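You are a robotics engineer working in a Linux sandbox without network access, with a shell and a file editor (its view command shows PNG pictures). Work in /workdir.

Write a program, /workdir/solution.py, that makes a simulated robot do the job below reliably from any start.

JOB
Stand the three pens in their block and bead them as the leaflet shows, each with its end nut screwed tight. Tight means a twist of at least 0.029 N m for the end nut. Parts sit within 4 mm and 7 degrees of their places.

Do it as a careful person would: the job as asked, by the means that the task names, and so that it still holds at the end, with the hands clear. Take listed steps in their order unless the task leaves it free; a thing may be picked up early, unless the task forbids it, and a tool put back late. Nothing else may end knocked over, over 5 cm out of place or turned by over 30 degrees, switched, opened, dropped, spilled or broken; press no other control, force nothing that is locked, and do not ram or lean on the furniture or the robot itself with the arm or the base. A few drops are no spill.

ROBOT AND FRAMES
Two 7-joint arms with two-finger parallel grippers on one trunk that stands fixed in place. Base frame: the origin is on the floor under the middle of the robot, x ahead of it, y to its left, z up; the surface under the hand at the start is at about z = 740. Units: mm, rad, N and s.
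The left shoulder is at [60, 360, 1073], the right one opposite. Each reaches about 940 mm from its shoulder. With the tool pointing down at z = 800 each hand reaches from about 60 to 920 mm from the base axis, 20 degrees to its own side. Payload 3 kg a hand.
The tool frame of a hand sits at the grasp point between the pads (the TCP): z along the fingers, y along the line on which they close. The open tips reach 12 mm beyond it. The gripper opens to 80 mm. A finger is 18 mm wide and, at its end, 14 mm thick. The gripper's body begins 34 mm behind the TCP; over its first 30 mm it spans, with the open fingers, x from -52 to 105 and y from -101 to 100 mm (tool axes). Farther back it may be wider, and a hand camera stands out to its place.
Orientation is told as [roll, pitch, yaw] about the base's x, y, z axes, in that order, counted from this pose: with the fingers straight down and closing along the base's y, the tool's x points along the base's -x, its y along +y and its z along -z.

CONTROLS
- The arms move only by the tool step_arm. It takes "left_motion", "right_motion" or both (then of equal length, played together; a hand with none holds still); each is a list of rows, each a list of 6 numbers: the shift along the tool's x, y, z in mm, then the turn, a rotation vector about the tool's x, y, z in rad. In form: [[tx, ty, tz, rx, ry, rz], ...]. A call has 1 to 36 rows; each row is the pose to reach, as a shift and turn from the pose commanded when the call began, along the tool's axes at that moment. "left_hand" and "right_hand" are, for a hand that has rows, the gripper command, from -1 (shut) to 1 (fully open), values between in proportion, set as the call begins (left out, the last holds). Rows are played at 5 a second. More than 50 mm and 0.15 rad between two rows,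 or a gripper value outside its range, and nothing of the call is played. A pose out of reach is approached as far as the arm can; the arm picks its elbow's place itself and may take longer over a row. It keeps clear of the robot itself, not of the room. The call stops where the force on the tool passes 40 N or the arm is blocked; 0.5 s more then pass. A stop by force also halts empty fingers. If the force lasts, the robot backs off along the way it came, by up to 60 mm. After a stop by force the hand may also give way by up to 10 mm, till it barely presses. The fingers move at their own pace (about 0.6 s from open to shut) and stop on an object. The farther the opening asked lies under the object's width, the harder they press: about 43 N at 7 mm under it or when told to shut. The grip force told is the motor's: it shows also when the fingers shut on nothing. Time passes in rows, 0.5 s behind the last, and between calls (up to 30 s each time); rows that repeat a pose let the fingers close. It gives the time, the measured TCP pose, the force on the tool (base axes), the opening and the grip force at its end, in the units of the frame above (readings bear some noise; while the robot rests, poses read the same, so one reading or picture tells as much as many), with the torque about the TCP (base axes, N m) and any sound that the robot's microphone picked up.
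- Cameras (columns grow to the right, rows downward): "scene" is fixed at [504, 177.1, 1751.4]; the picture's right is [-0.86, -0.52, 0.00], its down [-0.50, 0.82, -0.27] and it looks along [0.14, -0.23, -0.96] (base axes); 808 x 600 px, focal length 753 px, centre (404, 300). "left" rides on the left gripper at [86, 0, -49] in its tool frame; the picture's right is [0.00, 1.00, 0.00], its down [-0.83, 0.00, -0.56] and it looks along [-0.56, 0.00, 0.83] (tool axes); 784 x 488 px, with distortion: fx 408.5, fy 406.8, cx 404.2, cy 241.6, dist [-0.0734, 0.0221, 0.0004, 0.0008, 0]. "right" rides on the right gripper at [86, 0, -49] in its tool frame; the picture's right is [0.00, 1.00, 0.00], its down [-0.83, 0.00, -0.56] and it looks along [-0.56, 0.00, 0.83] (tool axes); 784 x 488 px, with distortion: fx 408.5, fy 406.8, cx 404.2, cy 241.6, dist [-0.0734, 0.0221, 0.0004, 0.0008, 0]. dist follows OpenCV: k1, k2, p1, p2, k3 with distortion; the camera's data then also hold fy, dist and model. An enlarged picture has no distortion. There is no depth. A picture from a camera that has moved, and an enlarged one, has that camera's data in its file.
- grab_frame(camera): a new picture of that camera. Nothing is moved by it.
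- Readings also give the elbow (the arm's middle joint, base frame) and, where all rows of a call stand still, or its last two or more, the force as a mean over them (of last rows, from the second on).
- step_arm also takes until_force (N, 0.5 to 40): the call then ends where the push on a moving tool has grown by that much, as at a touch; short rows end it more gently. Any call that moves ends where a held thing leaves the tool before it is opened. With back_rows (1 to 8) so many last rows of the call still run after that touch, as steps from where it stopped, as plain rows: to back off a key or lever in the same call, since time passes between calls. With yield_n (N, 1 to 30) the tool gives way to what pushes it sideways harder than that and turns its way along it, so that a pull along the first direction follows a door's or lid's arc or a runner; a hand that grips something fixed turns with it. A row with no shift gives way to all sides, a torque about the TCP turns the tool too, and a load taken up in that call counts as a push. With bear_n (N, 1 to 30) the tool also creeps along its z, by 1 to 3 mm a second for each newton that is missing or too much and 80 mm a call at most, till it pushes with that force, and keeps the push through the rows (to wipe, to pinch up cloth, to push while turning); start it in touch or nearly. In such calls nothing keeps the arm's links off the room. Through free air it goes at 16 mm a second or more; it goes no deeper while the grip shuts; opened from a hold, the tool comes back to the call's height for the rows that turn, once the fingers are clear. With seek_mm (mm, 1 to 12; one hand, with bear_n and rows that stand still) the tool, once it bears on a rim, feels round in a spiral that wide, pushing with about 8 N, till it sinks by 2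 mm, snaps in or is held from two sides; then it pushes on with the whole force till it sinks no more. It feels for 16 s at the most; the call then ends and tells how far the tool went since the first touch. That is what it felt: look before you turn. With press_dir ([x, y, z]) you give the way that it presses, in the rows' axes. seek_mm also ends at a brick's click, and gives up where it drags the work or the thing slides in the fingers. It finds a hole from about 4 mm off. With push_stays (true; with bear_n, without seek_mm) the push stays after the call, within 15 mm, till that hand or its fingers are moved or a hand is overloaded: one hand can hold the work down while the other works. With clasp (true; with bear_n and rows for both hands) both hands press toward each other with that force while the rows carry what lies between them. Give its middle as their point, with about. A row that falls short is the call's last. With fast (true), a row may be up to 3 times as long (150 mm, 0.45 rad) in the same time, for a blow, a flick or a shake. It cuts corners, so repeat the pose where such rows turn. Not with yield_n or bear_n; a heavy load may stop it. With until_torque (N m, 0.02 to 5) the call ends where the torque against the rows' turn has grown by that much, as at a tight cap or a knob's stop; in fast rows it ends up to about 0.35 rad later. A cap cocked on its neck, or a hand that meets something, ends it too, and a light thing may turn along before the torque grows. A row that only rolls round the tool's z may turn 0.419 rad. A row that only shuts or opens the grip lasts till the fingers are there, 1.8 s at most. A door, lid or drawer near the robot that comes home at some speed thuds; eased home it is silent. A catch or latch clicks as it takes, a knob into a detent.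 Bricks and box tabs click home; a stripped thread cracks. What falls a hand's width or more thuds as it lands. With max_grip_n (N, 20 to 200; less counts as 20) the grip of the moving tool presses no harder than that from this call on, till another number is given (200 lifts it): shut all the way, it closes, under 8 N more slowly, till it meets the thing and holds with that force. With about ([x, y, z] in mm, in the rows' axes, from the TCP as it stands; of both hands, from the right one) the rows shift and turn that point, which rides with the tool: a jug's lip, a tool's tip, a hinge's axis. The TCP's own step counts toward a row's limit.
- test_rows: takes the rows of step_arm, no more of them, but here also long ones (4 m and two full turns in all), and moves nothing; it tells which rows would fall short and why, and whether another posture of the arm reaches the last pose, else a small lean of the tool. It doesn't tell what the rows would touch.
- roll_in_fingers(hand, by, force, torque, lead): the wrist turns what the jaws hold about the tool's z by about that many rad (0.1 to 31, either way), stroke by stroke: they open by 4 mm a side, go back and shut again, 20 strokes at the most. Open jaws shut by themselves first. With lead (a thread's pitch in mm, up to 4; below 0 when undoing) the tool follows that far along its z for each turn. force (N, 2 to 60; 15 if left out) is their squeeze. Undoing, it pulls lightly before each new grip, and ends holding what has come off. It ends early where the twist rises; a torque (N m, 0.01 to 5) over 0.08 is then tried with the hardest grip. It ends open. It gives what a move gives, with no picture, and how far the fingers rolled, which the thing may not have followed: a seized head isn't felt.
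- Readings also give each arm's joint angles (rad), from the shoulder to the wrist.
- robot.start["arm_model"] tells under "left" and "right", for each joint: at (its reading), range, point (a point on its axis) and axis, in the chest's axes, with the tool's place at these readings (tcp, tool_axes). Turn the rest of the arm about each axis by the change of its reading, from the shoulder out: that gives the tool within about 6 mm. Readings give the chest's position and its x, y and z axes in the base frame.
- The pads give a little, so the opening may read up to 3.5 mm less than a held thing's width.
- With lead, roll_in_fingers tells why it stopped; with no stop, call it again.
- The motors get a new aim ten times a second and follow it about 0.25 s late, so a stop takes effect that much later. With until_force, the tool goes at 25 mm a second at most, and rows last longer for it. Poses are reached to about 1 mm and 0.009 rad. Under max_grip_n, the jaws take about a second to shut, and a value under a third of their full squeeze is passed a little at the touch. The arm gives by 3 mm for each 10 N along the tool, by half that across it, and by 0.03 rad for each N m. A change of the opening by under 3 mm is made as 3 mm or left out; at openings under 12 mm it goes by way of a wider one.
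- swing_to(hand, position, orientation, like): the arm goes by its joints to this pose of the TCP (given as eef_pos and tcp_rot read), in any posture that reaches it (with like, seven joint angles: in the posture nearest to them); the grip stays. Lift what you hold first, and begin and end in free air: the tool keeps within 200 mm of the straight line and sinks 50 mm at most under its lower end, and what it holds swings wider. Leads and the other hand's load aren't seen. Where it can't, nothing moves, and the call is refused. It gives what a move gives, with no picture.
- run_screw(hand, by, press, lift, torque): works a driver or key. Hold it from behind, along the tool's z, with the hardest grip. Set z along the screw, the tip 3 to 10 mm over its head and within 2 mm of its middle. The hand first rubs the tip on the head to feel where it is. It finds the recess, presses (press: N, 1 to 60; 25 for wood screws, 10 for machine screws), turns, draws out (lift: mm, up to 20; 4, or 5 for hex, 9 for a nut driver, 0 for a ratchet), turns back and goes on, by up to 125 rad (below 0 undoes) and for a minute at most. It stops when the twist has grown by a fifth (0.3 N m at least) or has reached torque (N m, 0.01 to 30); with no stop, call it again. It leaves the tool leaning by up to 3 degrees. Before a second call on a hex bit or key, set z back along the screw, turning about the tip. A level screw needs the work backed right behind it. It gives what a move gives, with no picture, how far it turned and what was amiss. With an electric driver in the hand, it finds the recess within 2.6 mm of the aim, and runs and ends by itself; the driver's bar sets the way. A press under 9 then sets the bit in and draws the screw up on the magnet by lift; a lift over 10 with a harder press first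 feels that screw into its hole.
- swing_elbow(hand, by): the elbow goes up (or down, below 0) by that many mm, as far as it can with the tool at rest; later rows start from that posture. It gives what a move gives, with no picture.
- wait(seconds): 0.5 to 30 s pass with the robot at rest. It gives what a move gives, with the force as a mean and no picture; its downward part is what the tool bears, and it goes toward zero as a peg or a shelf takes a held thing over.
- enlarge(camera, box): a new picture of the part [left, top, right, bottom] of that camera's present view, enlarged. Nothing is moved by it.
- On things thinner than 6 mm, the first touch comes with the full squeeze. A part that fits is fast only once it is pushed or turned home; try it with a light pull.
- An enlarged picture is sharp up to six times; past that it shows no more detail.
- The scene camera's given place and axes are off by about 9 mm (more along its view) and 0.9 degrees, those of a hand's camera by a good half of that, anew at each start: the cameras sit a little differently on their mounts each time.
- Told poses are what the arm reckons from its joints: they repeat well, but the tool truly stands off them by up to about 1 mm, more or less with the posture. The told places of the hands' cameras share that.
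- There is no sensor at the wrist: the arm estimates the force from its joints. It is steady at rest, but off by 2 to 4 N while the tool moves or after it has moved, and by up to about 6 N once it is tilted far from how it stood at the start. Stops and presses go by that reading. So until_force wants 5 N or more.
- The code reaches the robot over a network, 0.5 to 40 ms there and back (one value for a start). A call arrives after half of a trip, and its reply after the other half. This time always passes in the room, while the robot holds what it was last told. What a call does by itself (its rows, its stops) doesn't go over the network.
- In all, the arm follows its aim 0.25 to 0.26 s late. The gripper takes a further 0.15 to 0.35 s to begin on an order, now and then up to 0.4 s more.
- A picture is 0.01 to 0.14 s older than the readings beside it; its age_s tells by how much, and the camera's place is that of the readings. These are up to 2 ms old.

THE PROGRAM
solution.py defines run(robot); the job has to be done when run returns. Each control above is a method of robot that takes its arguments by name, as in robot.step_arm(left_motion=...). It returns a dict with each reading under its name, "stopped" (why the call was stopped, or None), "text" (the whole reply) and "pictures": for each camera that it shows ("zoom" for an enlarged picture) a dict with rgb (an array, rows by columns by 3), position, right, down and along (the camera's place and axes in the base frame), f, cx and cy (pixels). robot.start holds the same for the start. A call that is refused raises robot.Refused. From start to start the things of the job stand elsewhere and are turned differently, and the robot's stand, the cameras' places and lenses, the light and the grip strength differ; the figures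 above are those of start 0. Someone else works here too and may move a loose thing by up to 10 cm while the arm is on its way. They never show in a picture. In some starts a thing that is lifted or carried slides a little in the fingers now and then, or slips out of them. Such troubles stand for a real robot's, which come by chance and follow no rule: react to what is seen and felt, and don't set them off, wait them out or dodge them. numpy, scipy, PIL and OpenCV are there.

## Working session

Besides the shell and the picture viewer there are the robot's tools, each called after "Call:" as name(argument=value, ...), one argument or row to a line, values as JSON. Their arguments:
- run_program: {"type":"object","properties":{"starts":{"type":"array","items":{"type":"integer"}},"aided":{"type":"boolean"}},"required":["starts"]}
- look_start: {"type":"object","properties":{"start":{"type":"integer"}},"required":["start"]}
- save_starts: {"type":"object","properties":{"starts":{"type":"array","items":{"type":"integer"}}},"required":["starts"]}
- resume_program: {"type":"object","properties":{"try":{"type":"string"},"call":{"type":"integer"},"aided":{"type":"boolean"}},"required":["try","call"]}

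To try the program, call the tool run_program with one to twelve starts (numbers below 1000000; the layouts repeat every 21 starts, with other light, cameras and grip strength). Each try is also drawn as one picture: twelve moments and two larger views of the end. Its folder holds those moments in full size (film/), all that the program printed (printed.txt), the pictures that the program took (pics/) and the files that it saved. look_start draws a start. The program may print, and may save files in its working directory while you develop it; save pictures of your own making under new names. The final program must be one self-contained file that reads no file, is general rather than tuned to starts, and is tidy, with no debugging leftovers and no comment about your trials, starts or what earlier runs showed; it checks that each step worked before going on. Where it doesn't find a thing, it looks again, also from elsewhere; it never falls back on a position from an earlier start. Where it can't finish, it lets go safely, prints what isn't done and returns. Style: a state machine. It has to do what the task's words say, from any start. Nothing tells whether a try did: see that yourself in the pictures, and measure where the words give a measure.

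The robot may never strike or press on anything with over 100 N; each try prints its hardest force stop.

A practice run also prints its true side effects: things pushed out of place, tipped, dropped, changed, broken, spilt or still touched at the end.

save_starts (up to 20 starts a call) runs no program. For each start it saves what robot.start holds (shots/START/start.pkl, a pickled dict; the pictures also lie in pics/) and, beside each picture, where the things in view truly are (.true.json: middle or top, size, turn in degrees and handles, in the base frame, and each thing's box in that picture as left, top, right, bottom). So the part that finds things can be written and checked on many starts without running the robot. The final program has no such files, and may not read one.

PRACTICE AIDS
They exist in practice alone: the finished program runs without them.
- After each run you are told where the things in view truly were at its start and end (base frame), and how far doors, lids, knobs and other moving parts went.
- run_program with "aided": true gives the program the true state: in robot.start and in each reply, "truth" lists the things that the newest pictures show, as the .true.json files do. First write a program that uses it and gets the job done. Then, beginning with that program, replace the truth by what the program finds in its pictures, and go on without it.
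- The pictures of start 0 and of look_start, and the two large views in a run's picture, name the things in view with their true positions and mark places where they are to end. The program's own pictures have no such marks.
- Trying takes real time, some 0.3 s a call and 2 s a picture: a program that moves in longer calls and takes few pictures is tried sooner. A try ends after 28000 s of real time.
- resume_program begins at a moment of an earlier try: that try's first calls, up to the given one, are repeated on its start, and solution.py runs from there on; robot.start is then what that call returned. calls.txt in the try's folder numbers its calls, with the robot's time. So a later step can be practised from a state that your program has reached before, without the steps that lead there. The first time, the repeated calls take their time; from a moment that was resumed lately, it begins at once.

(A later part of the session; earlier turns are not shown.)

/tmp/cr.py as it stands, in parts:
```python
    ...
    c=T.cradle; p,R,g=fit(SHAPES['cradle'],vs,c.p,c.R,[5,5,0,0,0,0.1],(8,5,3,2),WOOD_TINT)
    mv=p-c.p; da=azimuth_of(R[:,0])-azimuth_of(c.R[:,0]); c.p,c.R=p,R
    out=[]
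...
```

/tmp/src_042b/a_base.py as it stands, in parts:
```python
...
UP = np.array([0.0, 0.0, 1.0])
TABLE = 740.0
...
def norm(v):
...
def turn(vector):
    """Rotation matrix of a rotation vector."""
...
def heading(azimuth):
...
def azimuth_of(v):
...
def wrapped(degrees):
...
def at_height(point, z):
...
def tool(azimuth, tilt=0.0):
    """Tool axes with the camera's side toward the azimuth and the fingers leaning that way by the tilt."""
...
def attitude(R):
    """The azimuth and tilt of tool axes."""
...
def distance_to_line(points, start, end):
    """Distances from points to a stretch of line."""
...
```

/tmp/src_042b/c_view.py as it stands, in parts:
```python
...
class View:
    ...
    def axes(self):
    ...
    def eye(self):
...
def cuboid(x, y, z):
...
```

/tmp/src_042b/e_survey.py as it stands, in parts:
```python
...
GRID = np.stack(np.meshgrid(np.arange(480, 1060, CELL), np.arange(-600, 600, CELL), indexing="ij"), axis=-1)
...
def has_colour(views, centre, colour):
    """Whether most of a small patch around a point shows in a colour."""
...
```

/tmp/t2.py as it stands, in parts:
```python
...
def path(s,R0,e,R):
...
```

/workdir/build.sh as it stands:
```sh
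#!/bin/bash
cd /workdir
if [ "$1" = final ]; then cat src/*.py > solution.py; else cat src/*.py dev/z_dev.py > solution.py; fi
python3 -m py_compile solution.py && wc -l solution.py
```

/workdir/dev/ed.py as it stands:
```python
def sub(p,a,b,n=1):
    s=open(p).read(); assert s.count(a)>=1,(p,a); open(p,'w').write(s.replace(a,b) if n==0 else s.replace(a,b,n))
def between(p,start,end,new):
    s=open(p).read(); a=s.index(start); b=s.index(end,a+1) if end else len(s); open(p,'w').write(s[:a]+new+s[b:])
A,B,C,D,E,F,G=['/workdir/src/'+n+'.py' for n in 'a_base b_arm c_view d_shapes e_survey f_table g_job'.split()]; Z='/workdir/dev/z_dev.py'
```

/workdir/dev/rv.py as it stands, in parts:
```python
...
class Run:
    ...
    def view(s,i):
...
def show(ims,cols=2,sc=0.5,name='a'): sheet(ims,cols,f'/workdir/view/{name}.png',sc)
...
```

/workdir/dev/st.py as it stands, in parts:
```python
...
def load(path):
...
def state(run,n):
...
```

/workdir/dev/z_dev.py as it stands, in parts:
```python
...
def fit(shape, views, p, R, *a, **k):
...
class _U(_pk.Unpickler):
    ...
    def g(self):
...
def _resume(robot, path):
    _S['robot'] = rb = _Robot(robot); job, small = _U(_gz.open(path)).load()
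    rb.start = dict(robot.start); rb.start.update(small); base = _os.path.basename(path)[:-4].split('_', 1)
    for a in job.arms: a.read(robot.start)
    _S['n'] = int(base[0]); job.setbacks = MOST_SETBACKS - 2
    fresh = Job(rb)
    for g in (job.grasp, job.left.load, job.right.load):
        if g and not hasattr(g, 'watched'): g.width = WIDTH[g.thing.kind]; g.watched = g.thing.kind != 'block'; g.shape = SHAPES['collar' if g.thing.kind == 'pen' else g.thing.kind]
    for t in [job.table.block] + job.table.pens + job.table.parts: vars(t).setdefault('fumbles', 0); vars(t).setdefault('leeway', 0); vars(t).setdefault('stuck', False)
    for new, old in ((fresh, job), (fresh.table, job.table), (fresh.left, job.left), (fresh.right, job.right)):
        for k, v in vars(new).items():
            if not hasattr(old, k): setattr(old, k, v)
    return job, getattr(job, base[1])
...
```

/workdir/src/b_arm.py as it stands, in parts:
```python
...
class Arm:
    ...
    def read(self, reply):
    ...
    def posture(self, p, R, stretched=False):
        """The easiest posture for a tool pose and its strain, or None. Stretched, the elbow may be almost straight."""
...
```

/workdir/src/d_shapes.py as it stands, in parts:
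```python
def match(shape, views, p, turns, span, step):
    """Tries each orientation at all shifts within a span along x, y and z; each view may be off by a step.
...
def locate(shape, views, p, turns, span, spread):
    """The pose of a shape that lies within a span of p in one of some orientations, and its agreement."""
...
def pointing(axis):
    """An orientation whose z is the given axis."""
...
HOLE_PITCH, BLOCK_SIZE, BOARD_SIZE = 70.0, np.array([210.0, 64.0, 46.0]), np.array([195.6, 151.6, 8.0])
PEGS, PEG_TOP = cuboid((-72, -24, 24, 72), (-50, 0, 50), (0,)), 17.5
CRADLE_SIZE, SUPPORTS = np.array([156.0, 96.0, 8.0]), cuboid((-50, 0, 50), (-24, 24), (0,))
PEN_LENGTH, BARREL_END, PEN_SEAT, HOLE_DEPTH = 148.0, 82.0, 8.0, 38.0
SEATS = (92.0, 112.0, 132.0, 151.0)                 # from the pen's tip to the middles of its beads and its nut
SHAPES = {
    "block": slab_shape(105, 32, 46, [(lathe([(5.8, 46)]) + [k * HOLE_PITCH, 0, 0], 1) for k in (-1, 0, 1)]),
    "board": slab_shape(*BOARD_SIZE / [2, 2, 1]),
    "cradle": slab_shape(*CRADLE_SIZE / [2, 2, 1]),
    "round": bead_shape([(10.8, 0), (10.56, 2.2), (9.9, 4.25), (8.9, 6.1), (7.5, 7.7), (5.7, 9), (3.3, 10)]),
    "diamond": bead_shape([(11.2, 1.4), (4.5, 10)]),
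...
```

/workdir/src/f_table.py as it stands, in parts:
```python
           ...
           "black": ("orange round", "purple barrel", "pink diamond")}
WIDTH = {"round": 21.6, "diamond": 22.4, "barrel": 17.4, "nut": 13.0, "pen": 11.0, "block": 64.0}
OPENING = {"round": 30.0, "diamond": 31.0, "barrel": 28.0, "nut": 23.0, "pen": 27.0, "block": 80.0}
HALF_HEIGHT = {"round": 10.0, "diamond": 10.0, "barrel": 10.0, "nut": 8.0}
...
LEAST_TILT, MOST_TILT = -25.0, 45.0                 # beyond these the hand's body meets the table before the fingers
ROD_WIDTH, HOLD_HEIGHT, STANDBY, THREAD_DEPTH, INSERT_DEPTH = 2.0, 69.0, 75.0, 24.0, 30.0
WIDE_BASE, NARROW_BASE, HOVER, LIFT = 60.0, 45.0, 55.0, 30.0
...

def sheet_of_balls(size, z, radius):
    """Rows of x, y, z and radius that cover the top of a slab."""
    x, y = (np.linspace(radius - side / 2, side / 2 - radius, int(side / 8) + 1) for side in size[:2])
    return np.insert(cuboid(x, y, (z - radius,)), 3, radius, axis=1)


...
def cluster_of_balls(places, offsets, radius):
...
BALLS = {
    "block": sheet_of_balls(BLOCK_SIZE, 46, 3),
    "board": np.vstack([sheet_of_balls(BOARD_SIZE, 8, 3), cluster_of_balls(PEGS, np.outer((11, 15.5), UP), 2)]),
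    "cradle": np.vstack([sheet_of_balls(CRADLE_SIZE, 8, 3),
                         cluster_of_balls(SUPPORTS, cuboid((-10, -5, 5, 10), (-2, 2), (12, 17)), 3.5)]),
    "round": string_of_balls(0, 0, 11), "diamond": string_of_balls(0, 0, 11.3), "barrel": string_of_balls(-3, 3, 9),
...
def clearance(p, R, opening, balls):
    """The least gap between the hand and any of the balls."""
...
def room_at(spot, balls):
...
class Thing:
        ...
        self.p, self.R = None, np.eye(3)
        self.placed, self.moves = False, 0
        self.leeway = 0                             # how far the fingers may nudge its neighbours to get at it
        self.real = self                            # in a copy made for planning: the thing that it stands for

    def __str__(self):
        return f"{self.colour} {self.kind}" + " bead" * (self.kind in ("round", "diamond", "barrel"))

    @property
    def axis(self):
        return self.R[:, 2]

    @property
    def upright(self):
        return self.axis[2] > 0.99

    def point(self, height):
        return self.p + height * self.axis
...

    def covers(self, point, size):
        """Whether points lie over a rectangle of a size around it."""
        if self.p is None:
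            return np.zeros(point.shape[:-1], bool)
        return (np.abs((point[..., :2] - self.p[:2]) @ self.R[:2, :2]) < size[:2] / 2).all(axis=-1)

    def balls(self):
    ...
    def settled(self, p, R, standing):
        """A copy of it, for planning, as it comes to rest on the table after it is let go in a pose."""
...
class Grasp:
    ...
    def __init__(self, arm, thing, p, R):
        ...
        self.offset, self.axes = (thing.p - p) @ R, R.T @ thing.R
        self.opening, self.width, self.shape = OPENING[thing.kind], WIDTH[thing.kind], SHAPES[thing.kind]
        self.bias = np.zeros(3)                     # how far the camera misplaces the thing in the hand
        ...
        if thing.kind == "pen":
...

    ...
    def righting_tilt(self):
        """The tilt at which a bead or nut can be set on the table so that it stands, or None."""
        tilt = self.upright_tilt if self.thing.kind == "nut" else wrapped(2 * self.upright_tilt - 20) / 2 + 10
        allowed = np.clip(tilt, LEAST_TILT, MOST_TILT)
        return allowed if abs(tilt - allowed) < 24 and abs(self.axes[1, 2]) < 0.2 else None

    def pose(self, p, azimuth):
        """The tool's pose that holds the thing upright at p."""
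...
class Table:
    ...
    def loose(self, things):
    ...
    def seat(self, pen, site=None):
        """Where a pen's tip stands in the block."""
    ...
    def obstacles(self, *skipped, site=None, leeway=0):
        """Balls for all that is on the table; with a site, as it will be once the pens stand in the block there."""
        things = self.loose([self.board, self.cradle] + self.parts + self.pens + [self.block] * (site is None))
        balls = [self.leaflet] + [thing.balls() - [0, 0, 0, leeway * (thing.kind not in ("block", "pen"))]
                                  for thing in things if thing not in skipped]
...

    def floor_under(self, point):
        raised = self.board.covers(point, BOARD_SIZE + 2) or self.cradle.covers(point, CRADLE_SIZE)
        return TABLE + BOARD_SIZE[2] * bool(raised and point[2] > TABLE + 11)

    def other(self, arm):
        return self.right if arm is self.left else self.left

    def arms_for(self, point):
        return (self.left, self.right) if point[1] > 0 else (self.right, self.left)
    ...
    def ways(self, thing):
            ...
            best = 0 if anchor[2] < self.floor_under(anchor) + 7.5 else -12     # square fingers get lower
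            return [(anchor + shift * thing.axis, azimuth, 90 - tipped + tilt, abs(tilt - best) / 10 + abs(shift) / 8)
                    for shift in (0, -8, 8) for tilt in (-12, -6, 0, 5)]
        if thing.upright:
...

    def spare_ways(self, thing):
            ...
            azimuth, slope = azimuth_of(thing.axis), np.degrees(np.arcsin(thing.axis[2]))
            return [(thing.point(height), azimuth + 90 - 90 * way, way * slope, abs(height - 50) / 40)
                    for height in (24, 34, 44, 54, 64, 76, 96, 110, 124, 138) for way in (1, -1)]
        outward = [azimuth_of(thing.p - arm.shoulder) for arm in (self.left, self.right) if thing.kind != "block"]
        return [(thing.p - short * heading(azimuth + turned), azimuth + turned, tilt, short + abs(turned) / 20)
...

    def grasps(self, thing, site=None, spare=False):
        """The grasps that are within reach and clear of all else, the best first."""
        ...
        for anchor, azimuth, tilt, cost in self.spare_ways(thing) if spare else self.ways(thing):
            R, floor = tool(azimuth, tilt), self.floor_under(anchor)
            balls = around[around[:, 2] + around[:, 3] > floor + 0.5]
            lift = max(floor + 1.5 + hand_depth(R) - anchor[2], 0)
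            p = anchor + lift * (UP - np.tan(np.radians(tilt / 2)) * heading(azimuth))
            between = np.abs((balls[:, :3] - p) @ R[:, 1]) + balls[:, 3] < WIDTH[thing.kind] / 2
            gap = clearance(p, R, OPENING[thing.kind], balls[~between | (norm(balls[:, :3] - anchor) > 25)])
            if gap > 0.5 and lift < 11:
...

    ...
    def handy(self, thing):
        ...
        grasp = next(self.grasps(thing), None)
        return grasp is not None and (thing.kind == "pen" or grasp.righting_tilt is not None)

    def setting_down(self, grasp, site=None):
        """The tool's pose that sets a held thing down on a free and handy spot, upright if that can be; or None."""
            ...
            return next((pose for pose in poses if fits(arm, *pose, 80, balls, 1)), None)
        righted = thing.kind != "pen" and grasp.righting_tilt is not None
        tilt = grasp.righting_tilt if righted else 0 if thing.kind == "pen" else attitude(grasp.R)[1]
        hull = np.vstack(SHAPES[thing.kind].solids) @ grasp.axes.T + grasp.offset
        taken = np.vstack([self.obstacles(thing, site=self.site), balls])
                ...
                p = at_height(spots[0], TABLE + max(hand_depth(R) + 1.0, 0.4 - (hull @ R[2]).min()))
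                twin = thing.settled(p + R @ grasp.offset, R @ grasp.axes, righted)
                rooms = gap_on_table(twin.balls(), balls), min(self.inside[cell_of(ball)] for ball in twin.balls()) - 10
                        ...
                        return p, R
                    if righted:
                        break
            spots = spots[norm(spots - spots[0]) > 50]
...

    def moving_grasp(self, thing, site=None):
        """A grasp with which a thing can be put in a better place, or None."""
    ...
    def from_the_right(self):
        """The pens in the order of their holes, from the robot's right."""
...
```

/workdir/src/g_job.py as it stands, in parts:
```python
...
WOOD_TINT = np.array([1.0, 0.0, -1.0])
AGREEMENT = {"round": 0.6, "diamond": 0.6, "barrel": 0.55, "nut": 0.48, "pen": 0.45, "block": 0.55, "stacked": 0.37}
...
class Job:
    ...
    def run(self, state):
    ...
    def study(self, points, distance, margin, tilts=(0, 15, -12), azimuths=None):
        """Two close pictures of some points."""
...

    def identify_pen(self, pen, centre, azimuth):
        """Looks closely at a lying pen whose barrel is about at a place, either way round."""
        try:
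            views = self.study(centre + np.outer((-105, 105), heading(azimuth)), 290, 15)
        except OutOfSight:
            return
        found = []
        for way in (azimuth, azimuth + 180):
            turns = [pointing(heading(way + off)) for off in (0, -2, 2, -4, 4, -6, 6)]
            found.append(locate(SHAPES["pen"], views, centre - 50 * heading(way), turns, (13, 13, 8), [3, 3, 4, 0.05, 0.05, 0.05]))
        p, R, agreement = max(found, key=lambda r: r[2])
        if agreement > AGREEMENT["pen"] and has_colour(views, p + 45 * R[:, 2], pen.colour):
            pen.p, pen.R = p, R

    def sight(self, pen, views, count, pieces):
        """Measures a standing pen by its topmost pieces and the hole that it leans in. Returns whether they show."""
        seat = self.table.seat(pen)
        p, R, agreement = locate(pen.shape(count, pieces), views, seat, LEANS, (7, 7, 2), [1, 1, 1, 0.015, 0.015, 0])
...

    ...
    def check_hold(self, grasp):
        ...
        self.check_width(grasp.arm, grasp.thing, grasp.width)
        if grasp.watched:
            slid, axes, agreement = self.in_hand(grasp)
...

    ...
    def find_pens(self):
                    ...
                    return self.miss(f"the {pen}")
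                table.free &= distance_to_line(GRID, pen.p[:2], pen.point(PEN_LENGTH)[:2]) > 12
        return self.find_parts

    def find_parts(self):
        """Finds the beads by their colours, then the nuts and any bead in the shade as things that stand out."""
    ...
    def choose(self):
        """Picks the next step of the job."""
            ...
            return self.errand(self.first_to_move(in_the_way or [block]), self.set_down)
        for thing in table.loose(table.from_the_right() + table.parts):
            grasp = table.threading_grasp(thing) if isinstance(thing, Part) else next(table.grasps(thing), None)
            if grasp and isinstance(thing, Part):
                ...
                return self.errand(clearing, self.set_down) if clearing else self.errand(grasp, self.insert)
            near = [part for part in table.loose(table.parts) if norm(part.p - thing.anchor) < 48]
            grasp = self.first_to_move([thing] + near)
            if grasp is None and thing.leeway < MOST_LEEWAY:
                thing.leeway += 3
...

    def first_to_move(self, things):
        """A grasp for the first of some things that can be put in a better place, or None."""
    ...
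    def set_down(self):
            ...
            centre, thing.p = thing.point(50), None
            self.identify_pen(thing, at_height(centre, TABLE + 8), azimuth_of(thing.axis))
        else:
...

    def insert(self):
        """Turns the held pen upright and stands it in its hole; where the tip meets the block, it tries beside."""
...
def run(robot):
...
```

View /workdir/view/a.png

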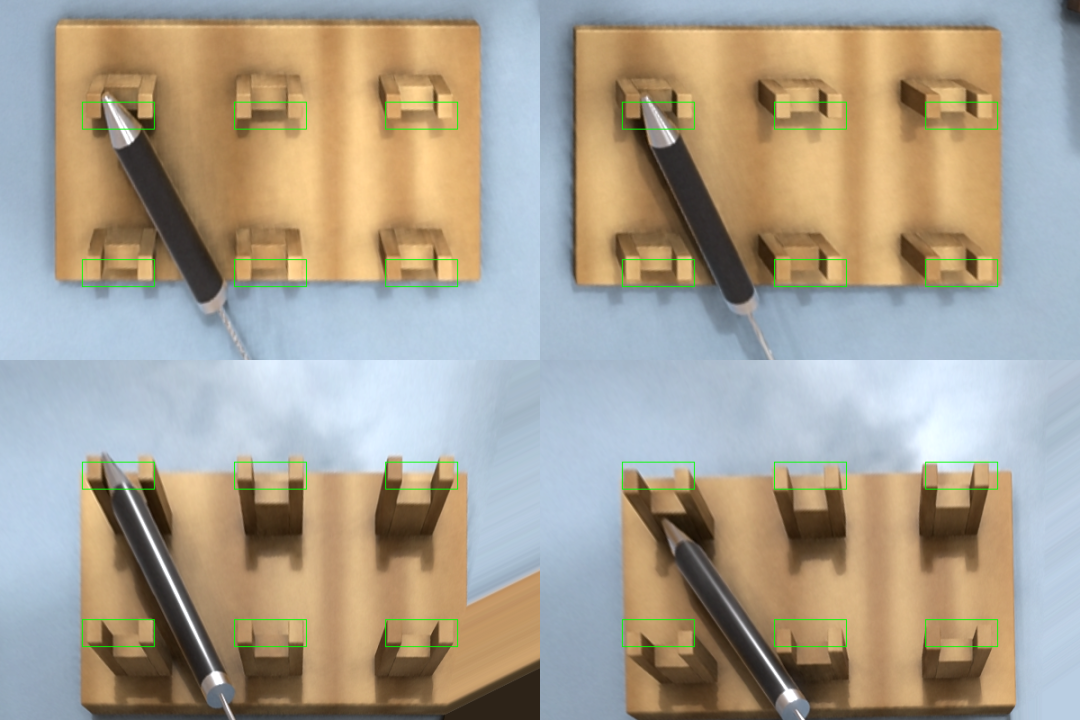

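```bash
cd /workdir && python3 - <<'E'
import sys; sys.path.insert(0,'dev')
from ed import *
sub(D,'''CRADLE_SIZE, SUPPORTS = np.array([156.0, 96.0, 8.0]), cuboid((-50, 0, 50), (-24, 24), (0,))
''','''CRADLE_SIZE = np.array([149.0, 90.0, 6.5])
SUPPORTS = cuboid((-50.5, 0, 50.5), (-23, 30), (0,))    # the pens' rods point along the cradle's y
''')
sub(F,'''sheet_of_balls(CRADLE_SIZE, 8, 3),
                         cluster_of_balls(SUPPORTS, cuboid((-10, -5, 5, 10), (-2, 2), (12, 17)), 3.5)]),''','''sheet_of_balls(CRADLE_SIZE, 3),
                         cluster_of_balls(SUPPORTS, cuboid((-9, -3, 3, 9), (-1.5, 1.5), (10, 17)), 3.5)]),''')
sub(F,'sheet_of_balls(BLOCK_SIZE, 46, 3)','sheet_of_balls(BLOCK_SIZE, 3)'); sub(F,'sheet_of_balls(BOARD_SIZE, 8, 3)','sheet_of_balls(BOARD_SIZE, 3)')
sub(F,'def sheet_of_balls(size, z, radius):','def sheet_of_balls(size, radius):'); sub(F,'cuboid(x, y, (z - radius,))','cuboid(x, y, (size[2] - radius,))')
between(F,'    def floor_under(','    def other(','''    def floor_under(self, point):
        """The height of what a thing rests on: the table, the board or the cradle."""
        for tray, size in ((self.board, BOARD_SIZE), (self.cradle, CRADLE_SIZE)):
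            if tray.covers(point, size + 2) and point[2] > TABLE + size[2] + 3:
                return TABLE + size[2]
        return TABLE

''')
sub(F,'''abs(tilt - best) / 10 + abs(shift) / 8)
                    for shift in (0, -8, 8) for''','''abs(tilt - best) / 4 + abs(shift) / 2)
                    for shift in (0, -4, 4, -8, 8) for''')
sub(G,'''                table.free &= distance_to_line(GRID, pen.p[:2], pen.point(PEN_LENGTH)[:2]) > 12
''','''                table.free &= distance_to_line(GRID, pen.p[:2], pen.point(PEN_LENGTH)[:2]) > 12
        if not any(pen.moves for pen in table.pens) and sum(pen.axis for pen in table.pens) @ table.cradle.R[:, 1] < 0:
            table.cradle.R = turn(UP * np.pi) @ table.cradle.R
''')
sub('/tmp/cr.py',"c.p,c.R=p,R","c.p,c.R=p,R if T.pens[0].axis@R[:,1]>0 else turn(UP*np.pi)@R; R=c.R")
E
grep -n "sheet_of_balls\|CRADLE_SIZE" src/*.py | cut -c1-170; python3 /tmp/cr.py
```

```text
src/d_shapes.py:63:CRADLE_SIZE = np.array([149.0, 90.0, 6.5])
src/d_shapes.py:70:    "cradle": slab_shape(*CRADLE_SIZE / [2, 2, 1]),
src/f_table.py:21:def sheet_of_balls(size, radius):
src/f_table.py:36:    "block": sheet_of_balls(BLOCK_SIZE, 3),
src/f_table.py:37:    "board": np.vstack([sheet_of_balls(BOARD_SIZE, 3), cluster_of_balls(PEGS, np.outer((11, 15.5), UP), 2)]),
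src/f_table.py:38:    "cradle": np.vstack([sheet_of_balls(CRADLE_SIZE, 3),
src/f_table.py:270:        for tray, size in ((self.board, BOARD_SIZE), (self.cradle, CRADLE_SIZE)):
src/g_job.py:267:                                   (table.cradle, light, CRADLE_SIZE)):
63 [-0.67 -1.13] 1.3 0.90 [[-0.7, 10.9, (0.1), (57, -12, (5.4))], [50.5, 11.1, (0.0), (57, 0, (4.8))], [-51.1, 10.8, (0.0), (57, -12, (5.6))]]
64 [-1.5   0.01] 1.5 0.85 [[-0.7, 10.9, (-0.1), (57, -12, (5.5))], [50.3, 11.1, (-0.2), (57, 0, (4.9))], [-50.9, 11.6, (-0.2), (57, -12, (4.7))]]
66 [0.59 1.45] 0.0 0.77 [[0.6, 10.0, (0.3), (57, -6, (6.4))], [51.7, 10.6, (0.2), (57, 0, (5.4))], [-49.7, 10.7, (0.5), (57, 0, (5.2))]]
71 [0.15 0.46] -1.6 0.83 [[0.9, 10.3, (0.0), (57, -12, (6.2))], [51.8, 11.0, (-0.0), (57, -12, (5.5))], [-49.3, 11.5, (-0.2), (57, -13, (4.8))]]
73 [0.07 0.5 ] -0.4 0.83 [[-0.0, 10.8, (-0.1), (57, -12, (5.5))], [51.2, 6.9, (-0.2), (57, -13, (8.7))], [-49.7, 11.3, (-0.3), (57, -12, (4.9))]]
74 [ 0.6  -0.05] -0.4 0.66 [[0.8, 10.4, (-0.0), (57, -6, (5.9))], [51.9, 10.4, (-0.2), (57, -12, (6.1))], [-49.7, 8.7, (0.4), (57, 0, (7.3))]]
79 [-0.74 -1.03] -1.5 0.83 [[0.1, 11.2, (0.0), (57, -6, (5.1))], [51.0, 11.6, (-0.1), (57, -12, (4.8))], [-50.1, 11.6, (-0.1), (57, 0, (4.3))]]
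81 [-0.93  1.12] -2.2 0.85 [[-0.1, 10.4, (-0.1), (57, -12, (6.0))], [50.9, 10.5, (-0.2), (57, -12, (5.8))], [-50.0, 11.6, (-0.4), (57, -12, (4.6))]]
82 [-0.09 -0.88] 0.9 0.92 [[-0.7, 15.5, (-0.0), (53, -11, (4.9))], [50.2, 15.3, (-0.1), (53, 0, (4.6))], [-50.7, 6.3, (0.0), (57, -11, (9.5))]]
86 [-0.51  0.57] 4.5 0.91 [[-0.4, 10.4, (0.0), (57, -12, (6.0))], [50.6, 10.9, (-0.1), (57, -12, (5.5))], [-50.3, 12.0, (-0.3), (57, -12, (4.2))]]
89 [ 0.13 -0.41] -0.9 0.95 [[-0.0, 10.5, (-0.1), (57, -12, (6.0))], [51.2, 11.6, (-0.2), (57, -12, (4.8))], [-50.1, 11.7, (-0.0), (57, -12, (4.7))]]
99 [ 0.24 -0.98] -4.2 0.80 [[-0.7, 11.3, (0.1), (57, -12, (5.0))], [50.4, 11.2, (-0.1), (57, 0, (4.8))], [-50.8, 11.2, (-0.0), (57, -12, (5.1))]]
```

```bash
cd /workdir && python3 - <<'E'
import sys; sys.path.insert(0,'dev')
from ed import *
between(G,'    def identify_pen(','    def sight(','''    def identify_pen(self, pen, centre, azimuth):
        """Looks closely at a pen whose barrel is about at a place, either way round; once handled, it may slope."""
        try:
            views = self.study(centre + np.outer((-105, 105), heading(azimuth)), 290, 15)
        except OutOfSight:
            return
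        found, propped = [], pen.moves > 0 or self.misses > 0
        slopes, rise = (sorted(np.arange(-4, 5) * 0.12, key=abs), 10) if propped else ([0], 0)
        for way in (azimuth, azimuth + 180):
            turns = [pointing(heading(way + off) + slope * UP) for slope in slopes for off in (0, -2, 2, -4, 4, -7, 7)]
            found.append(locate(SHAPES["pen"], views, centre + rise * UP - 50 * heading(way), turns,
                                (13 + rise / 2, 13 + rise / 2, 8 + rise), [3, 3, 4, 0.05, 0.05, 0.05]))
        p, R, agreement = max(found, key=lambda pose: pose[2])
        if agreement > AGREEMENT["pen"] and has_colour(views, p + 45 * R[:, 2], pen.colour):
            pen.p, pen.R = p, R

''')
sub(G,'at_height(centre, TABLE + 8), azimuth_of','at_height(centre, TABLE + 10), azimuth_of')
E
./build.sh; grep -n "def pointing" -A4 src/d_shapes.py | head -6; cat > /tmp/pd.py <<'E'
import os; os.environ['OMP_NUM_THREADS']=os.environ['OPENBLAS_NUM_THREADS']='1'
import sys,time; sys.path.insert(0,'/workdir/dev')
from st import *
rng=np.random.default_rng(1); tot={}
for d in sorted(glob.glob('/workdir/runs/042_start*')):
    name=os.path.basename(d); r=Run(name)
    fs=sorted(glob.glob(d+'/states/*_fetch.pkl'),key=lambda f:int(os.path.basename(f).split('_')[0]))
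    for f in fs:
        J=load(f); T=J.table
        if J.grasp.thing.kind=='pen': break
    vs=[r.view(i) for i in range(6)]
    for v in vs: v.arm.mount=(J.left if v.arm.side=='left' else J.right).mount
    c=T.cradle; c.p,R,g=fit(SHAPES['cradle'],vs,c.p,c.R,[5,5,0,0,0,0.1],(8,5,3,2),WOOD_TINT); c.R=R if T.pens[0].axis@R[:,1]>0 else turn(UP*np.pi)@R
    pen=J.grasp.thing; home=pen.point(50); az=azimuth_of(pen.axis); out=[]; t0=time.time()
    while len(out)<14:
        m=home+np.r_[rng.normal(0,30,2),0]; pen.R=pointing(heading(az+rng.normal(0,30))); m[2]=740+5.5+6.5*c.covers(m,CRADLE_SIZE); pen.p=m-50*pen.axis
        b=pen.balls(); o=T.obstacles(pen)
        if (norm(b[:,None,:3]-o[:,:3])-b[:,3:]-o[:,3]).min()<-1.2: continue
        pen.moves=1; pen.leeway=0
        try: J.choose(); g=J.grasp; k=(J.purpose.__name__[:3]+('' if g.thing is pen else '_other'))+('%.0f'%(-g.offset@g.axes[:,2]) if g.thing is pen else '')
        except Setback: k='NONE'
        else:
            if J.purpose is None: k='?'
        out.append(k)
    print(name[-2:],*out,'%.0fs'%(time.time()-t0),flush=True)
E
timeout 560 python3 /tmp/pd.py
```

```text
1944 solution.py
40:def pointing(axis):
41-    """An orientation whose z is the given axis."""
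42-    pivot = np.cross(UP, axis)
43-    return turn(unit(pivot + [1e-9, 0, 0]) * np.arctan2(norm(pivot), axis[2]))
44-
63 ins57 ins57 ins57 ins57 ins57 set96 set96 set96 set96 set96 set_other set_other set_other set_other 41s
64 set96 set96 set96 set24 set24 set24 set96 set138 set138 set138 set138 set138 set138 set24 27s
66 ins57 ins65 ins65 ins65 ins57 ins53 ins53 ins53 ins53 ins53 ins53 ins53 ins53 set24 29s
71 set96 set138 set138 ins53 set24 set96 set96 set138 ins57 set24 set138 set138 set138 set138 29s
73 set76 set24 set138 set24 set124 set124 set124 set124 ins53 ins49 set110 ins57 ins57 ins57 29s
74 ins57 ins57 ins57 ins57 ins57 set24 set24 ins49 ins49 ins49 ins49 ins57 ins57 set24 33s
79 ins57 ins57 ins57 ins57 set24 set24 set24 set24 set24 set24 set24 set138 set138 set138 38s
81 set138 ins53 ins53 set138 ins57 ins61 set124 set110 set96 set110 ins57 ins57 ins57 ins57 50s
82 ins49 ins61 ins61 ins61 set110 set24 set138 set24 ins49 ins49 ins65 ins65 set96 ins57 28s
86 set_other set_other set_other set_other set_other set_other set_other set_other set_other set_other set_other set_other set_other set_other 44s
89 ins65 ins65 ins65 set96 set96 set96 set96 set24 set24 set24 set24 set138 set138 set138 58s
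99 set138 set110 set24 set_other set96 set_other set_other set_other set138 set_other set_other set_other set96 set96 42s
```

```bash
cd /workdir && python3 - <<'E'
s=open('/tmp/pd.py').read()
a=s.index('        try: J.choose()'); b=s.index('        out.append(k)')
s=s[:a]+'''        d0=next(T.grasps(pen),None); sp=None if d0 else next(T.grasps(pen,spare=True),None); g=None if d0 or not sp else T.moving_grasp(pen)
        k='i' if d0 else 'NONE' if not sp else 'NOPLACE' if not g else 's%.0f'%(-g.offset@g.axes[:,2])
'''+s[b:]
open('/tmp/pd.py','w').write(s)
E
timeout 560 python3 /tmp/pd.py
```

```text
63 NONE NONE NONE NONE NONE s96 NONE NONE NONE NONE i NONE NONE NONE 1s
64 s96 NONE NONE s24 NONE s24 s96 s138 NONE NONE s138 NONE NONE s24 2s
66 NONE i NONE NONE i i NONE NONE NONE NONE NONE NONE NONE s24 2s
71 s96 s138 NONE i s24 s96 s96 s138 i s24 s138 NONE s138 NONE 3s
73 s76 s24 s138 s24 s124 s124 s124 NONE i i s110 i i i 3s
74 NONE NONE NONE NONE NONE s24 NONE i NONE NONE NONE i NONE s24 2s
79 NONE NONE NONE NONE s24 NONE NONE NONE NONE NONE NONE s138 NONE NONE 2s
81 s138 i NONE s138 i i s124 s110 s96 s110 i NONE NONE NONE 2s
82 i i NONE NONE s110 s24 s138 s24 i NONE i NONE s96 i 2s
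86 s124 i s24 i NONE i i NONE i NONE NONE i i i 1s
89 i NONE NONE s96 NONE NONE NONE s24 NONE NONE NONE s138 NONE s138 2s
99 s138 s110 s24 i s96 i i i s138 i i i s96 NONE 2s
```

```bash
cd /workdir && python3 - <<'E'
s=open('/tmp/pd.py').read()
s=s.replace("        out.append(k)","""        out.append(k)
        if k=='NONE' and len(ims)<12 and rng.random()<0.3:
            im=np.full((400,400,3),255,np.uint8)
            for bb,col in ((o,None),(b,(255,0,0))):
                for q in bb[np.argsort(bb[:,2])]:
                    h=int(np.clip(230-(q[2]+q[3]-745)*9,0,255)); cv2.circle(im,(int(200-(q[1]-m[1])*1.2),int(200-(q[0]-m[0])*1.2)),max(int(q[3]*1.2),1),col or (h,h,h),-1)
            ims.append(im)""").replace("tot={}","ims=[]")+"show(ims,4,0.75)\n"
open('/tmp/pd2.py','w').write(s)
E
timeout 560 python3 /tmp/pd2.py >/dev/null
```

```text
(no output)
```

View /workdir/view/a.png

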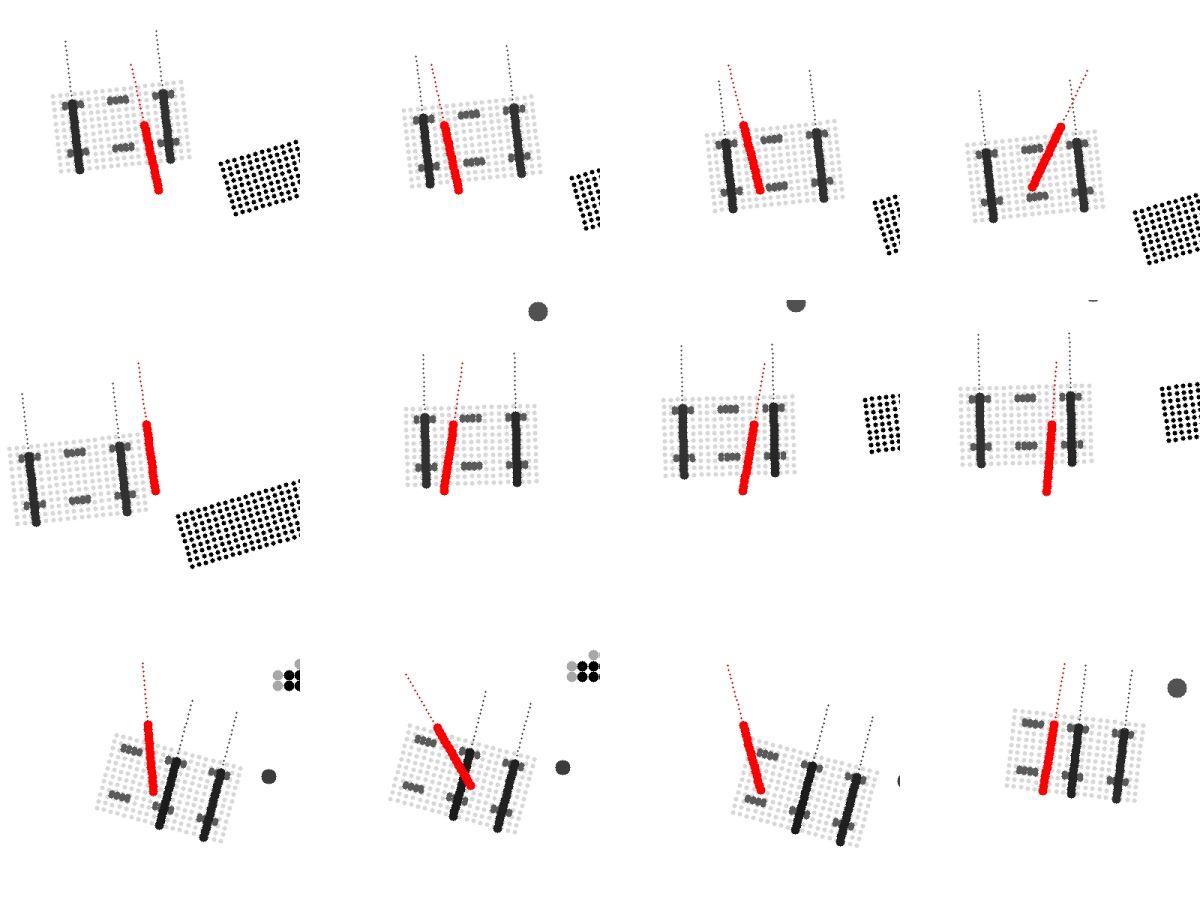

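```bash
cd /workdir && python3 - <<'E'
import sys; sys.path.insert(0,'dev')
from ed import *
sub(F,'"nut": 13.0, "pen": 11.0, "block": 64.0}','"nut": 13.0, "pen": 11.0, "rod": 2.0, "block": 64.0}')
sub(F,'"nut": 23.0, "pen": 27.0, "block": 80.0}','"nut": 23.0, "pen": 27.0, "rod": 13.0, "block": 80.0}')
sub(F,'ROD_WIDTH, HOLD_HEIGHT, STANDBY,','HOLD_HEIGHT, STANDBY,'); sub(F,'= 2.0, 69.0, 75.0, 24.0, 30.0','= 69.0, 75.0, 24.0, 30.0')
sub(F,'''    def covers(self, point, size):''','''    def span_at(self, point):
        """How wide it is at a point, and how far the fingers open to take it there."""
        kind = "rod" if self.kind == "pen" and (point - self.p) @ self.axis > BARREL_END else self.kind
        return WIDTH[kind], OPENING[kind]

    def covers(self, point, size):''')
between(F,'        self.opening, self.width, self.shape =','''    @property
    def place(self):''','''        self.width, self.opening = thing.span_at(p)
        self.bias = np.zeros(3)                     # how far the camera misplaces the thing in the hand

    @property
    def shape(self):
        """What the hand's camera sees of the held thing; None where it sees too little."""
        if self.thing.kind == "pen":
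            return SHAPES["collar"] if 40 < -self.offset @ self.axes[:, 2] < 71 and self.axes[0, 2] > 0 else None
        return SHAPES[self.thing.kind] if isinstance(self.thing, Part) else None

''')
sub(G,'if grasp.watched:','if grasp.shape:',0)
between(F,'''        """The tilt at which a bead or nut can be set''','        allowed = np.clip','''        """The tilt for setting the thing on the table so that a bead or nut stands and a pen lies level, or None."""
        tilt = self.upright_tilt - 90 * (self.thing.kind == "pen")
        tilt = tilt if self.thing.kind == "nut" else wrapped(2 * tilt - 20) / 2 + 10
''')
sub(F,'''(thing.kind == "pen" or grasp.righting_tilt is not None)''','grasp.righting_tilt is not None')
sub(F,'''        righted = thing.kind != "pen" and grasp.righting_tilt is not None
        tilt = grasp.righting_tilt if righted else 0 if thing.kind == "pen" else attitude(grasp.R)[1]
''','''        tilt = attitude(grasp.R)[1] if grasp.righting_tilt is None else grasp.righting_tilt
        standing = grasp.righting_tilt is not None and thing.kind != "pen"
''')
sub(F,'R @ grasp.axes, righted)','R @ grasp.axes, standing)'); sub(F,'                    if righted:\n','                    if standing:\n')
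between(F,'''            return [(thing.point(height), azimuth + 90''','        outward = [','''            points = [(thing.point(height), abs(height - 50) / 40) for height in (24, 34, 44, 54, 64, 76)]
            points += [(thing.point(height) + raised * UP, 2 + height / 100 + raised / 4)
                       for height in (96, 110, 124, 138) for raised in (0, 7)]
            return [(point, azimuth + 90 - 90 * way, way * slope + tilt, cost + abs(tilt) / 8)
                    for point, cost in points for way in (1, -1) for tilt in (0, -18, 18, 32)]
''')
sub(F,'''            R, floor = tool(azimuth, tilt), self.floor_under(anchor)
''','''            R, floor, (width, opening) = tool(azimuth, tilt), self.floor_under(anchor), thing.span_at(anchor)
''')
sub(F,'balls[:, 3] < WIDTH[thing.kind] / 2\n','balls[:, 3] < width / 2\n'); sub(F,'clearance(p, R, OPENING[thing.kind], balls[~between','clearance(p, R, opening, balls[~between')
sub(F,'''leeway * (thing.kind not in ("block", "pen"))]''','''leeway * (thing is not self.block)]''')
sub(G,'''        for thing in table.loose(table.from_the_right() + table.parts):
''','''        pens = sorted(table.loose(table.from_the_right()), key=lambda pen: not any(table.grasps(pen)))
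        for thing in pens + table.loose(table.parts):
''')
sub(G,'''            near = [part for part in table.loose(table.parts) if norm(part.p - thing.anchor) < 48]
            grasp = self.first_to_move([thing] + near)
''','''            near = [other for other in pens + table.loose(table.parts) if room_at(thing.anchor, other.balls()) < 38]
            grasp = self.first_to_move(near)
''')
between(Z,'    for g in (job.grasp','    for t in [job.table.block]','''    for g in (job.grasp, job.left.load, job.right.load):
        if g and not hasattr(g, 'width'): g.width = WIDTH[g.thing.kind]
''')
s=open('/tmp/pd.py').read()
a=s.index('    pen=J.grasp.thing; home'); 
s=s[:a]+'''    J0=J; out=[]; t0=time.time()
    while len(out)<8:
        J=copy.deepcopy(J0); T=J.table; c=T.cradle; pen=J.grasp.thing; home=pen.point(50); az=azimuth_of(pen.axis)
        while True:
            m=home+np.r_[rng.normal(0,30,2),0]; pen.R=pointing(heading(az+rng.normal(0,30))); m[2]=740+5.5+6.5*c.covers(m,CRADLE_SIZE); pen.p=m-50*pen.axis
            b=pen.balls(); o=T.obstacles(pen)
            if (norm(b[:,None,:3]-o[:,:3])-b[:,3:]-o[:,3]).min()>-1.2: break
        pen.moves=1; k=''; T.choose_site=lambda T=T:(T.block.p,T.block.R)
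        try:
            for n in range(14):
                st=J.choose()
                if st.__name__=='choose': k+='L'; continue
                g=J.grasp; th=g.thing; th.moves+=1
                if J.purpose.__name__=='insert': th.placed=True; th.p,th.R=T.seat(th),np.eye(3); k+='i'
                else:
                    p,R=T.setting_down(g); tw=th.settled(p+R@g.offset,R@g.axes,th.kind!='pen' and g.righting_tilt is not None); th.p,th.R=tw.p,tw.R; k+='s%.0f'%(-g.offset@g.axes[:,2]) if th.kind=='pen' else 'b'
                if all(q.placed for q in T.pens): break
            else: k+='ENDLESS'
        except Setback as e: k+='NONE'
        out.append(k)
    print(name[-2:],*out,'%.0fs'%(time.time()-t0),flush=True)
'''
open('/tmp/pd.py','w').write(s)
E
./build.sh; timeout 570 python3 /tmp/pd.py
```

```text
1956 solution.py
63 is110is34bbi is138bbii is138bbii is124is96bbi is138ii is96bbii iis138bbi iis110bbi 128s
64 is110ii is138ii iii is138ii iis110i is124ii iii is138ii 49s
66 is110is25i iii is138is95i iis52i is124is95i is124is24i iis137i iii 50s
71 is124ii iis110i is96ii iii iii iii iis96i is23ii 39s
73 iii iis110i iii iii iis124i iis110i iis138i iii 41s
74 iis24i iis107i iLLs75ii iis95i iis24i iis34i is138is138i is96ii 55s
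79 iis123i is123ii is96ii iiLLs138i is110is75i is96ii is110is34i is110is34i 53s
81 iis76i iis24i iis110i iis21i iis124i iis138i iis124i iis124i 54s
82 iiLLi iii iii iii iis110i iii iis96i iii 39s
```

```bash
cd /workdir && ls runs/042_start63/states | grep -E "^(59|60|61)" ; cat > dev/exp.py <<'E'
T=job.table
if T.cradle.R[0,1] < 0: T.cradle.R = turn(UP*np.pi)@T.cradle.R
_S['until']=860; job.setbacks=8
job.run(job.survey)
E
ls runs/042_start63/states | grep survey; echo "/workdir/runs/042_start63/states/$(ls runs/042_start63/states | grep -E '^60._survey') exp" > dev/resume.txt; cat dev/resume.txt
```

```text
595_recover.pkl
600_recover.pkl
605_survey.pkl
0_survey.pkl
1003_survey.pkl
371_survey.pkl
451_survey.pkl
530_survey.pkl
605_survey.pkl
662_survey.pkl
718_survey.pkl
775_survey.pkl
832_survey.pkl
889_survey.pkl
946_survey.pkl
/workdir/runs/042_start63/states/605_survey.pkl exp
```

Call:
resume_program(
  try="runs/042_start63",
  call=605,
  aided=true,
)

```text
start 63: the program ran to its end; ended at 1244 s after 269 calls; force stops 0; side effects: none; picture: runs/043_start63/film.png
truly, at the start (base frame, mm): pen block middle [709.0, 71.0, 763.0], turned 20.0 degrees; pink pen middle [728.0, 247.0, 759.0], turned -84.0 degrees; white round bead middle [741.0, -403.0, 750.0], turned 113.0 degrees; red diamond bead middle [597.0, -187.0, 750.0], turned -127.0 degrees; yellow round bead middle [657.0, -129.0, 750.0], turned 132.0 degrees; teal pen middle [734.0, 196.0, 759.0], turned -84.0 degrees; blue barrel bead middle [642.0, -338.0, 750.0], turned -41.0 degrees; white diamond bead middle [592.0, -61.0, 750.0], turned 68.0 degrees; green round bead middle [720.0, -40.0, 750.0], turned 43.0 degrees; black pen middle [723.0, 296.0, 759.0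], turned -84.0 degrees; orange round bead middle [913.0, -250.0, 750.0], turned -35.0 degrees; purple barrel bead middle [770.0, -60.0, 750.0], turned -160.0 degrees; pink diamond bead middle [625.0, -282.0, 750.0], turned 180.0 degrees; end nut middle [787.0, -275.0, 756.0], turned -95.0 degrees; end nut middle [791.0, -227.0, 756.0], turned -95.0 degrees; end nut middle [834.0, -341.0, 754.0], turned 91.0 degrees
truly, at the end (base frame, mm): pen block middle [660.0, 25.0, 763.0], turned 106.0 degrees; pink pen middle [678.0, -43.0, 822.0], turned -81.0 degrees; white round bead middle [677.0, -44.0, 840.0], turned 139.0 degrees; red diamond bead middle [677.0, -43.0, 860.0], turned -118.0 degrees; yellow round bead middle [657.0, -129.0, 750.0], turned 132.0 degrees; teal pen middle [661.0, 26.0, 822.0], turned -63.0 degrees; blue barrel bead middle [662.0, 27.0, 840.0], turned 1.0 degrees; white diamond bead middle [662.0, 27.0, 860.0], turned 67.0 degrees; green round bead middle [665.0, -179.0, 750.0], turned 43.0 degrees; black pen middle [641.0, 94.0, 822.0], turned 27.0 degrees; orange round bead middle [642.0, 95.0, 840.0], turned -101.0 degrees; purple barrel bead middle [642.0, 96.0, 860.0], turned 103.0 degrees; pink diamond bead middle [625.0, -282.0, 750.0], turned 180.0 degrees; end nut middle [787.0, -275.0, 756.0], turned -95.0 degrees; end nut middle [791.0, -227.0, 756.0], turned -95.0 degrees; end nut middle [687.0, -378.0, 748.0], turned -152.0 degrees
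The black pen stands.
The white round bead is on the pink pen.
The blue barrel bead is on the teal pen.
The orange round bead is on the black pen.
The red diamond bead is on the pink pen.
The white diamond bead is on the teal pen.
The purple barrel bead is on the black pen.
['n'] > _S['until']: raise RuntimeError('enough')
                                                  ^^^^^^^^^^^^^^^^^^^^^^^^^^^^
RuntimeError: enough
```

```bash
cd /workdir && ls -d runs/04[3-9]*; python3 dev/lg.py 043_63 0 2000 "SETBACK|fetch|STOP|SOUND|lift|set_down|insert|grip|black pen|block [01]|Trace|Error" 150 | head -50
```

```text
runs/043_start63
[650 949s] loc 2 [737.7 267 752.5] mv [1.9 -0.8 -5.3] axis [93.5 -34.3 -8.4] 0.74 | black pen err [0.7 0 0.5] t 95 
[650 949s] loc 2 [682.1 288.5 764.5] mv [-12.5 3.3 -16.8] axis [-90.3 35.8 23.5] 0.28 | black pen err [-54.9 21.5 12.5] t 95 
[650 949s] fetch black pen left [785.2 249.6 754.2] [159.9 4.8] off [123.7 0 6] 
[655 960s] loc 1 [736.9 267.5 752.5] mv [-0.8 0.5 -0] axis [93.5 -34.3 -8.4] 0.88 | black pen err [-0.1 0.5 0.5] t 95 
[658 964s] grip 1.2 
[658 964s] lift 
[659 965s] set_down black pen left [784.5 249.9 754.2] [159.6 5] off [124 0 6.3] 
[663 971s] STOP step_arm stopped in row 5 (left hand): until_force [784.8 260.2 753.2] 
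[671 980s] loc 2 [773.2 309.3 750.6] mv [-7.7 -1.9 -2.8] axis [21.7 -97.2 -9] 0.74 | black pen err [-2.8 1.3 5.6] t 90 
[671 980s] loc 2 [767 356.7 747.5] mv [-7 0 -4.5] axis [-10 98.9 -10.9] 0.47 | black pen err [-9 48.7 2.5] t 90 
[671 980s] fetch black pen left [769.7 325 755] [-77.4 -11.2] off [-56.4 0 8.9] 
[676 990s] loc 1 [776.3 305.5 750.6] mv [3.1 -3.7 0] axis [21.7 -97.2 -9] 0.49 | black pen err [0.3 -2.5 5.6] t 90 
[679 994s] grip 9.8 
[679 994s] lift 
[680 994s] loc 1 [779.9 290.7 746.5] mv [-0.4 2.5 -9.6] axis [21.7 -97.6 -1.3] 0.80 | black pen err [4.9 -18.3 1.5] t 90 
[682 996s] loc 1 [779.8 290.8 776.9] mv [-0.1 0.7 -7.3] axis [21.5 -97.6 -1.3] 0.74 | black pen err [4.8 -18.2 0.9] t 90 
[682 996s] insert black pen left [772.9 321.6 755] [-77.4 -11.1] off [-56.7 -0.2 18.7] 
[694 1017s] block 0.62 
[695 1017s] loc 1 [616.9 86.4 897] mv [0.6 -0.4 -0.4] axis [0.1 0.7 100] 0.71 | black pen err [-0.1 0.4 18] t 0 
[698 1020s] STOP step_arm stopped in row 7 (left hand): until_force [632.8 90.5 831.4] 
[699 1022s] STOP step_arm stopped in row 2 (left hand): until_force [632.7 90.5 831.1] 
[707 1046s] loc 2 [643 92.7 841] mv [-1.8 -0.8 -0.6] axis [4.4 1.4 99.9] 0.76 | black pen err [0 -0.3 19] t 2 
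[707 1046s] fetch white round right [740 -403.6 753.5] [180 0] off [0 0 4.3] 
[718 1067s] grip 19.8 
[718 1067s] lift 
[735 1084s] fetch blue barrel right [641.3 -338.7 753.5] [165 0] off [0 0 4.1] 
[743 1096s] grip 16.4 
[743 1096s] lift 
[762 1115s] fetch orange round right [911 -251.7 756.1] [15 24] off [-1.5 0 6.8] 
[771 1131s] grip 20.4 
[771 1131s] lift 
[784 1144s] loc 2 [643.9 92 840.9] mv [-0.7 -1.1 -0.6] axis [4 1.1 99.9] 0.68 | black pen err [0.9 -1 18.9] t 2 
[792 1153s] fetch red diamond right [596.6 -187.9 753.5] [195 0] off [0 0 4] 
[801 1166s] grip 21.2 
[801 1166s] lift 
[819 1182s] fetch white diamond right [591.5 -62.4 755.1] [210 -12] off [0.6 0 5.4] 
[828 1194s] grip 21.6 
[828 1194s] lift 
[845 1210s] fetch purple barrel right [770.4 -61.5 755.1] [-45 -12] off [0.6 0 5.8] 
[856 1226s] grip 16.4 
[856 1226s] lift 
[874 1244s] Traceback (most recent call last): 
 if _S.get('until') and _S['n'] > _S['until']: raise RuntimeError('enough') 
RuntimeError: enough 
```

```bash
cd /workdir && python3 - <<'E'
import sys; sys.path.insert(0,'dev')
from ed import *
sub(G,'''        try:
            views = self.study(centre + np.outer((-105, 105), heading(azimuth)), 290, 15)
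''','''        sides = 180 + wrapped(2 * azimuth) / 2 + np.r_[0, 180, 35, -35, 145, -145, 90, -90]    # best along the pen
        try:
            views = self.study(centre + np.outer((-105, 105), heading(azimuth)), 290, 15, azimuths=list(sides))
''')
E
./build.sh; for r in 042_86 042_82 038_65; do echo $r; python3 dev/lg.py $r 0 2000 "SETBACK" 120 | head -3; done; cat > /tmp/far.py <<'E'
import sys,time; sys.path.insert(0,'/workdir/dev')
from st import *
import re
for run in ('042_start86','042_start82','038_start65'):
    n=[int(re.match(r'\[(\d+)',l).group(1)) for l in open(f'/workdir/runs/{run}/dev_log.txt') if 'no way to take' in l][0]
    fs=sorted(glob.glob(f'/workdir/runs/{run}/states/*_choose.pkl'),key=lambda f:int(os.path.basename(f).split('_')[0]))
    print([os.path.basename(f) for f in fs if int(os.path.basename(f).split('_')[0])<=n][-6:])
    J=state(run,n); T=J.table
    for part in T.loose(T.parts):
        part.leeway=0
        d=min(norm((part.p-a.shoulder)[:2]) for a in J.arms)
        if d>850:
            t=time.time(); g=T.moving_grasp(part); print(part,part.p,'%.0f'%d,part.upright,[p.placed for p in T.pens],T.block.p, g and (g.arm.side,g.p,np.array(attitude(g.R)),g.offset,g.arm.posture(g.p,g.R,True)),'%.1fs'%(time.time()-t))
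E
python3 /tmp/far.py
```

```text
1957 solution.py
042_86
[299 437s] SETBACK the yellow round is not where it was 
[620 861s] SETBACK there is no way to take hold of the next thing 
[661 924s] SETBACK there is no way to take hold of the next thing 
042_82
[523 728s] SETBACK the purple barrel is not where it was 
[572 795s] SETBACK there is no way to take hold of the next thing 
[610 854s] SETBACK there is no way to take hold of the next thing 
038_65
[311 413s] SETBACK the yellow round is not where it was 
[370 496s] SETBACK the left arm did not get to [760 180 870]: stopped in row 2 (left hand): the held thing left the tool
[707 902s] SETBACK there is no way to take hold of the next thing 
['479_choose.pkl', '507_choose.pkl', '533_choose.pkl', '560_choose.pkl', '593_choose.pkl', '620_choose.pkl']
620_recover.pkl
yellow round bead [880.85  44.65 750.69] 879 True [np.True_, np.True_, np.True_] [683.27  39.45 739.34] None 0.2s
['400_choose.pkl', '426_choose.pkl', '458_choose.pkl', '489_choose.pkl', '516_choose.pkl', '572_choose.pkl']
572_recover.pkl
purple barrel bead [861.5  -46.31 750.43] 861 True [True, True, True] [624.78  25.56 739.73] None 0.3s
['568_choose.pkl', '597_choose.pkl', '625_choose.pkl', '653_choose.pkl', '680_choose.pkl', '707_choose.pkl']
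707_recover.pkl
yellow round bead [887.38 -24.35 749.46] 893 True [np.True_, np.True_, np.True_] [637.03  39.99 740.17] None 0.1s
```

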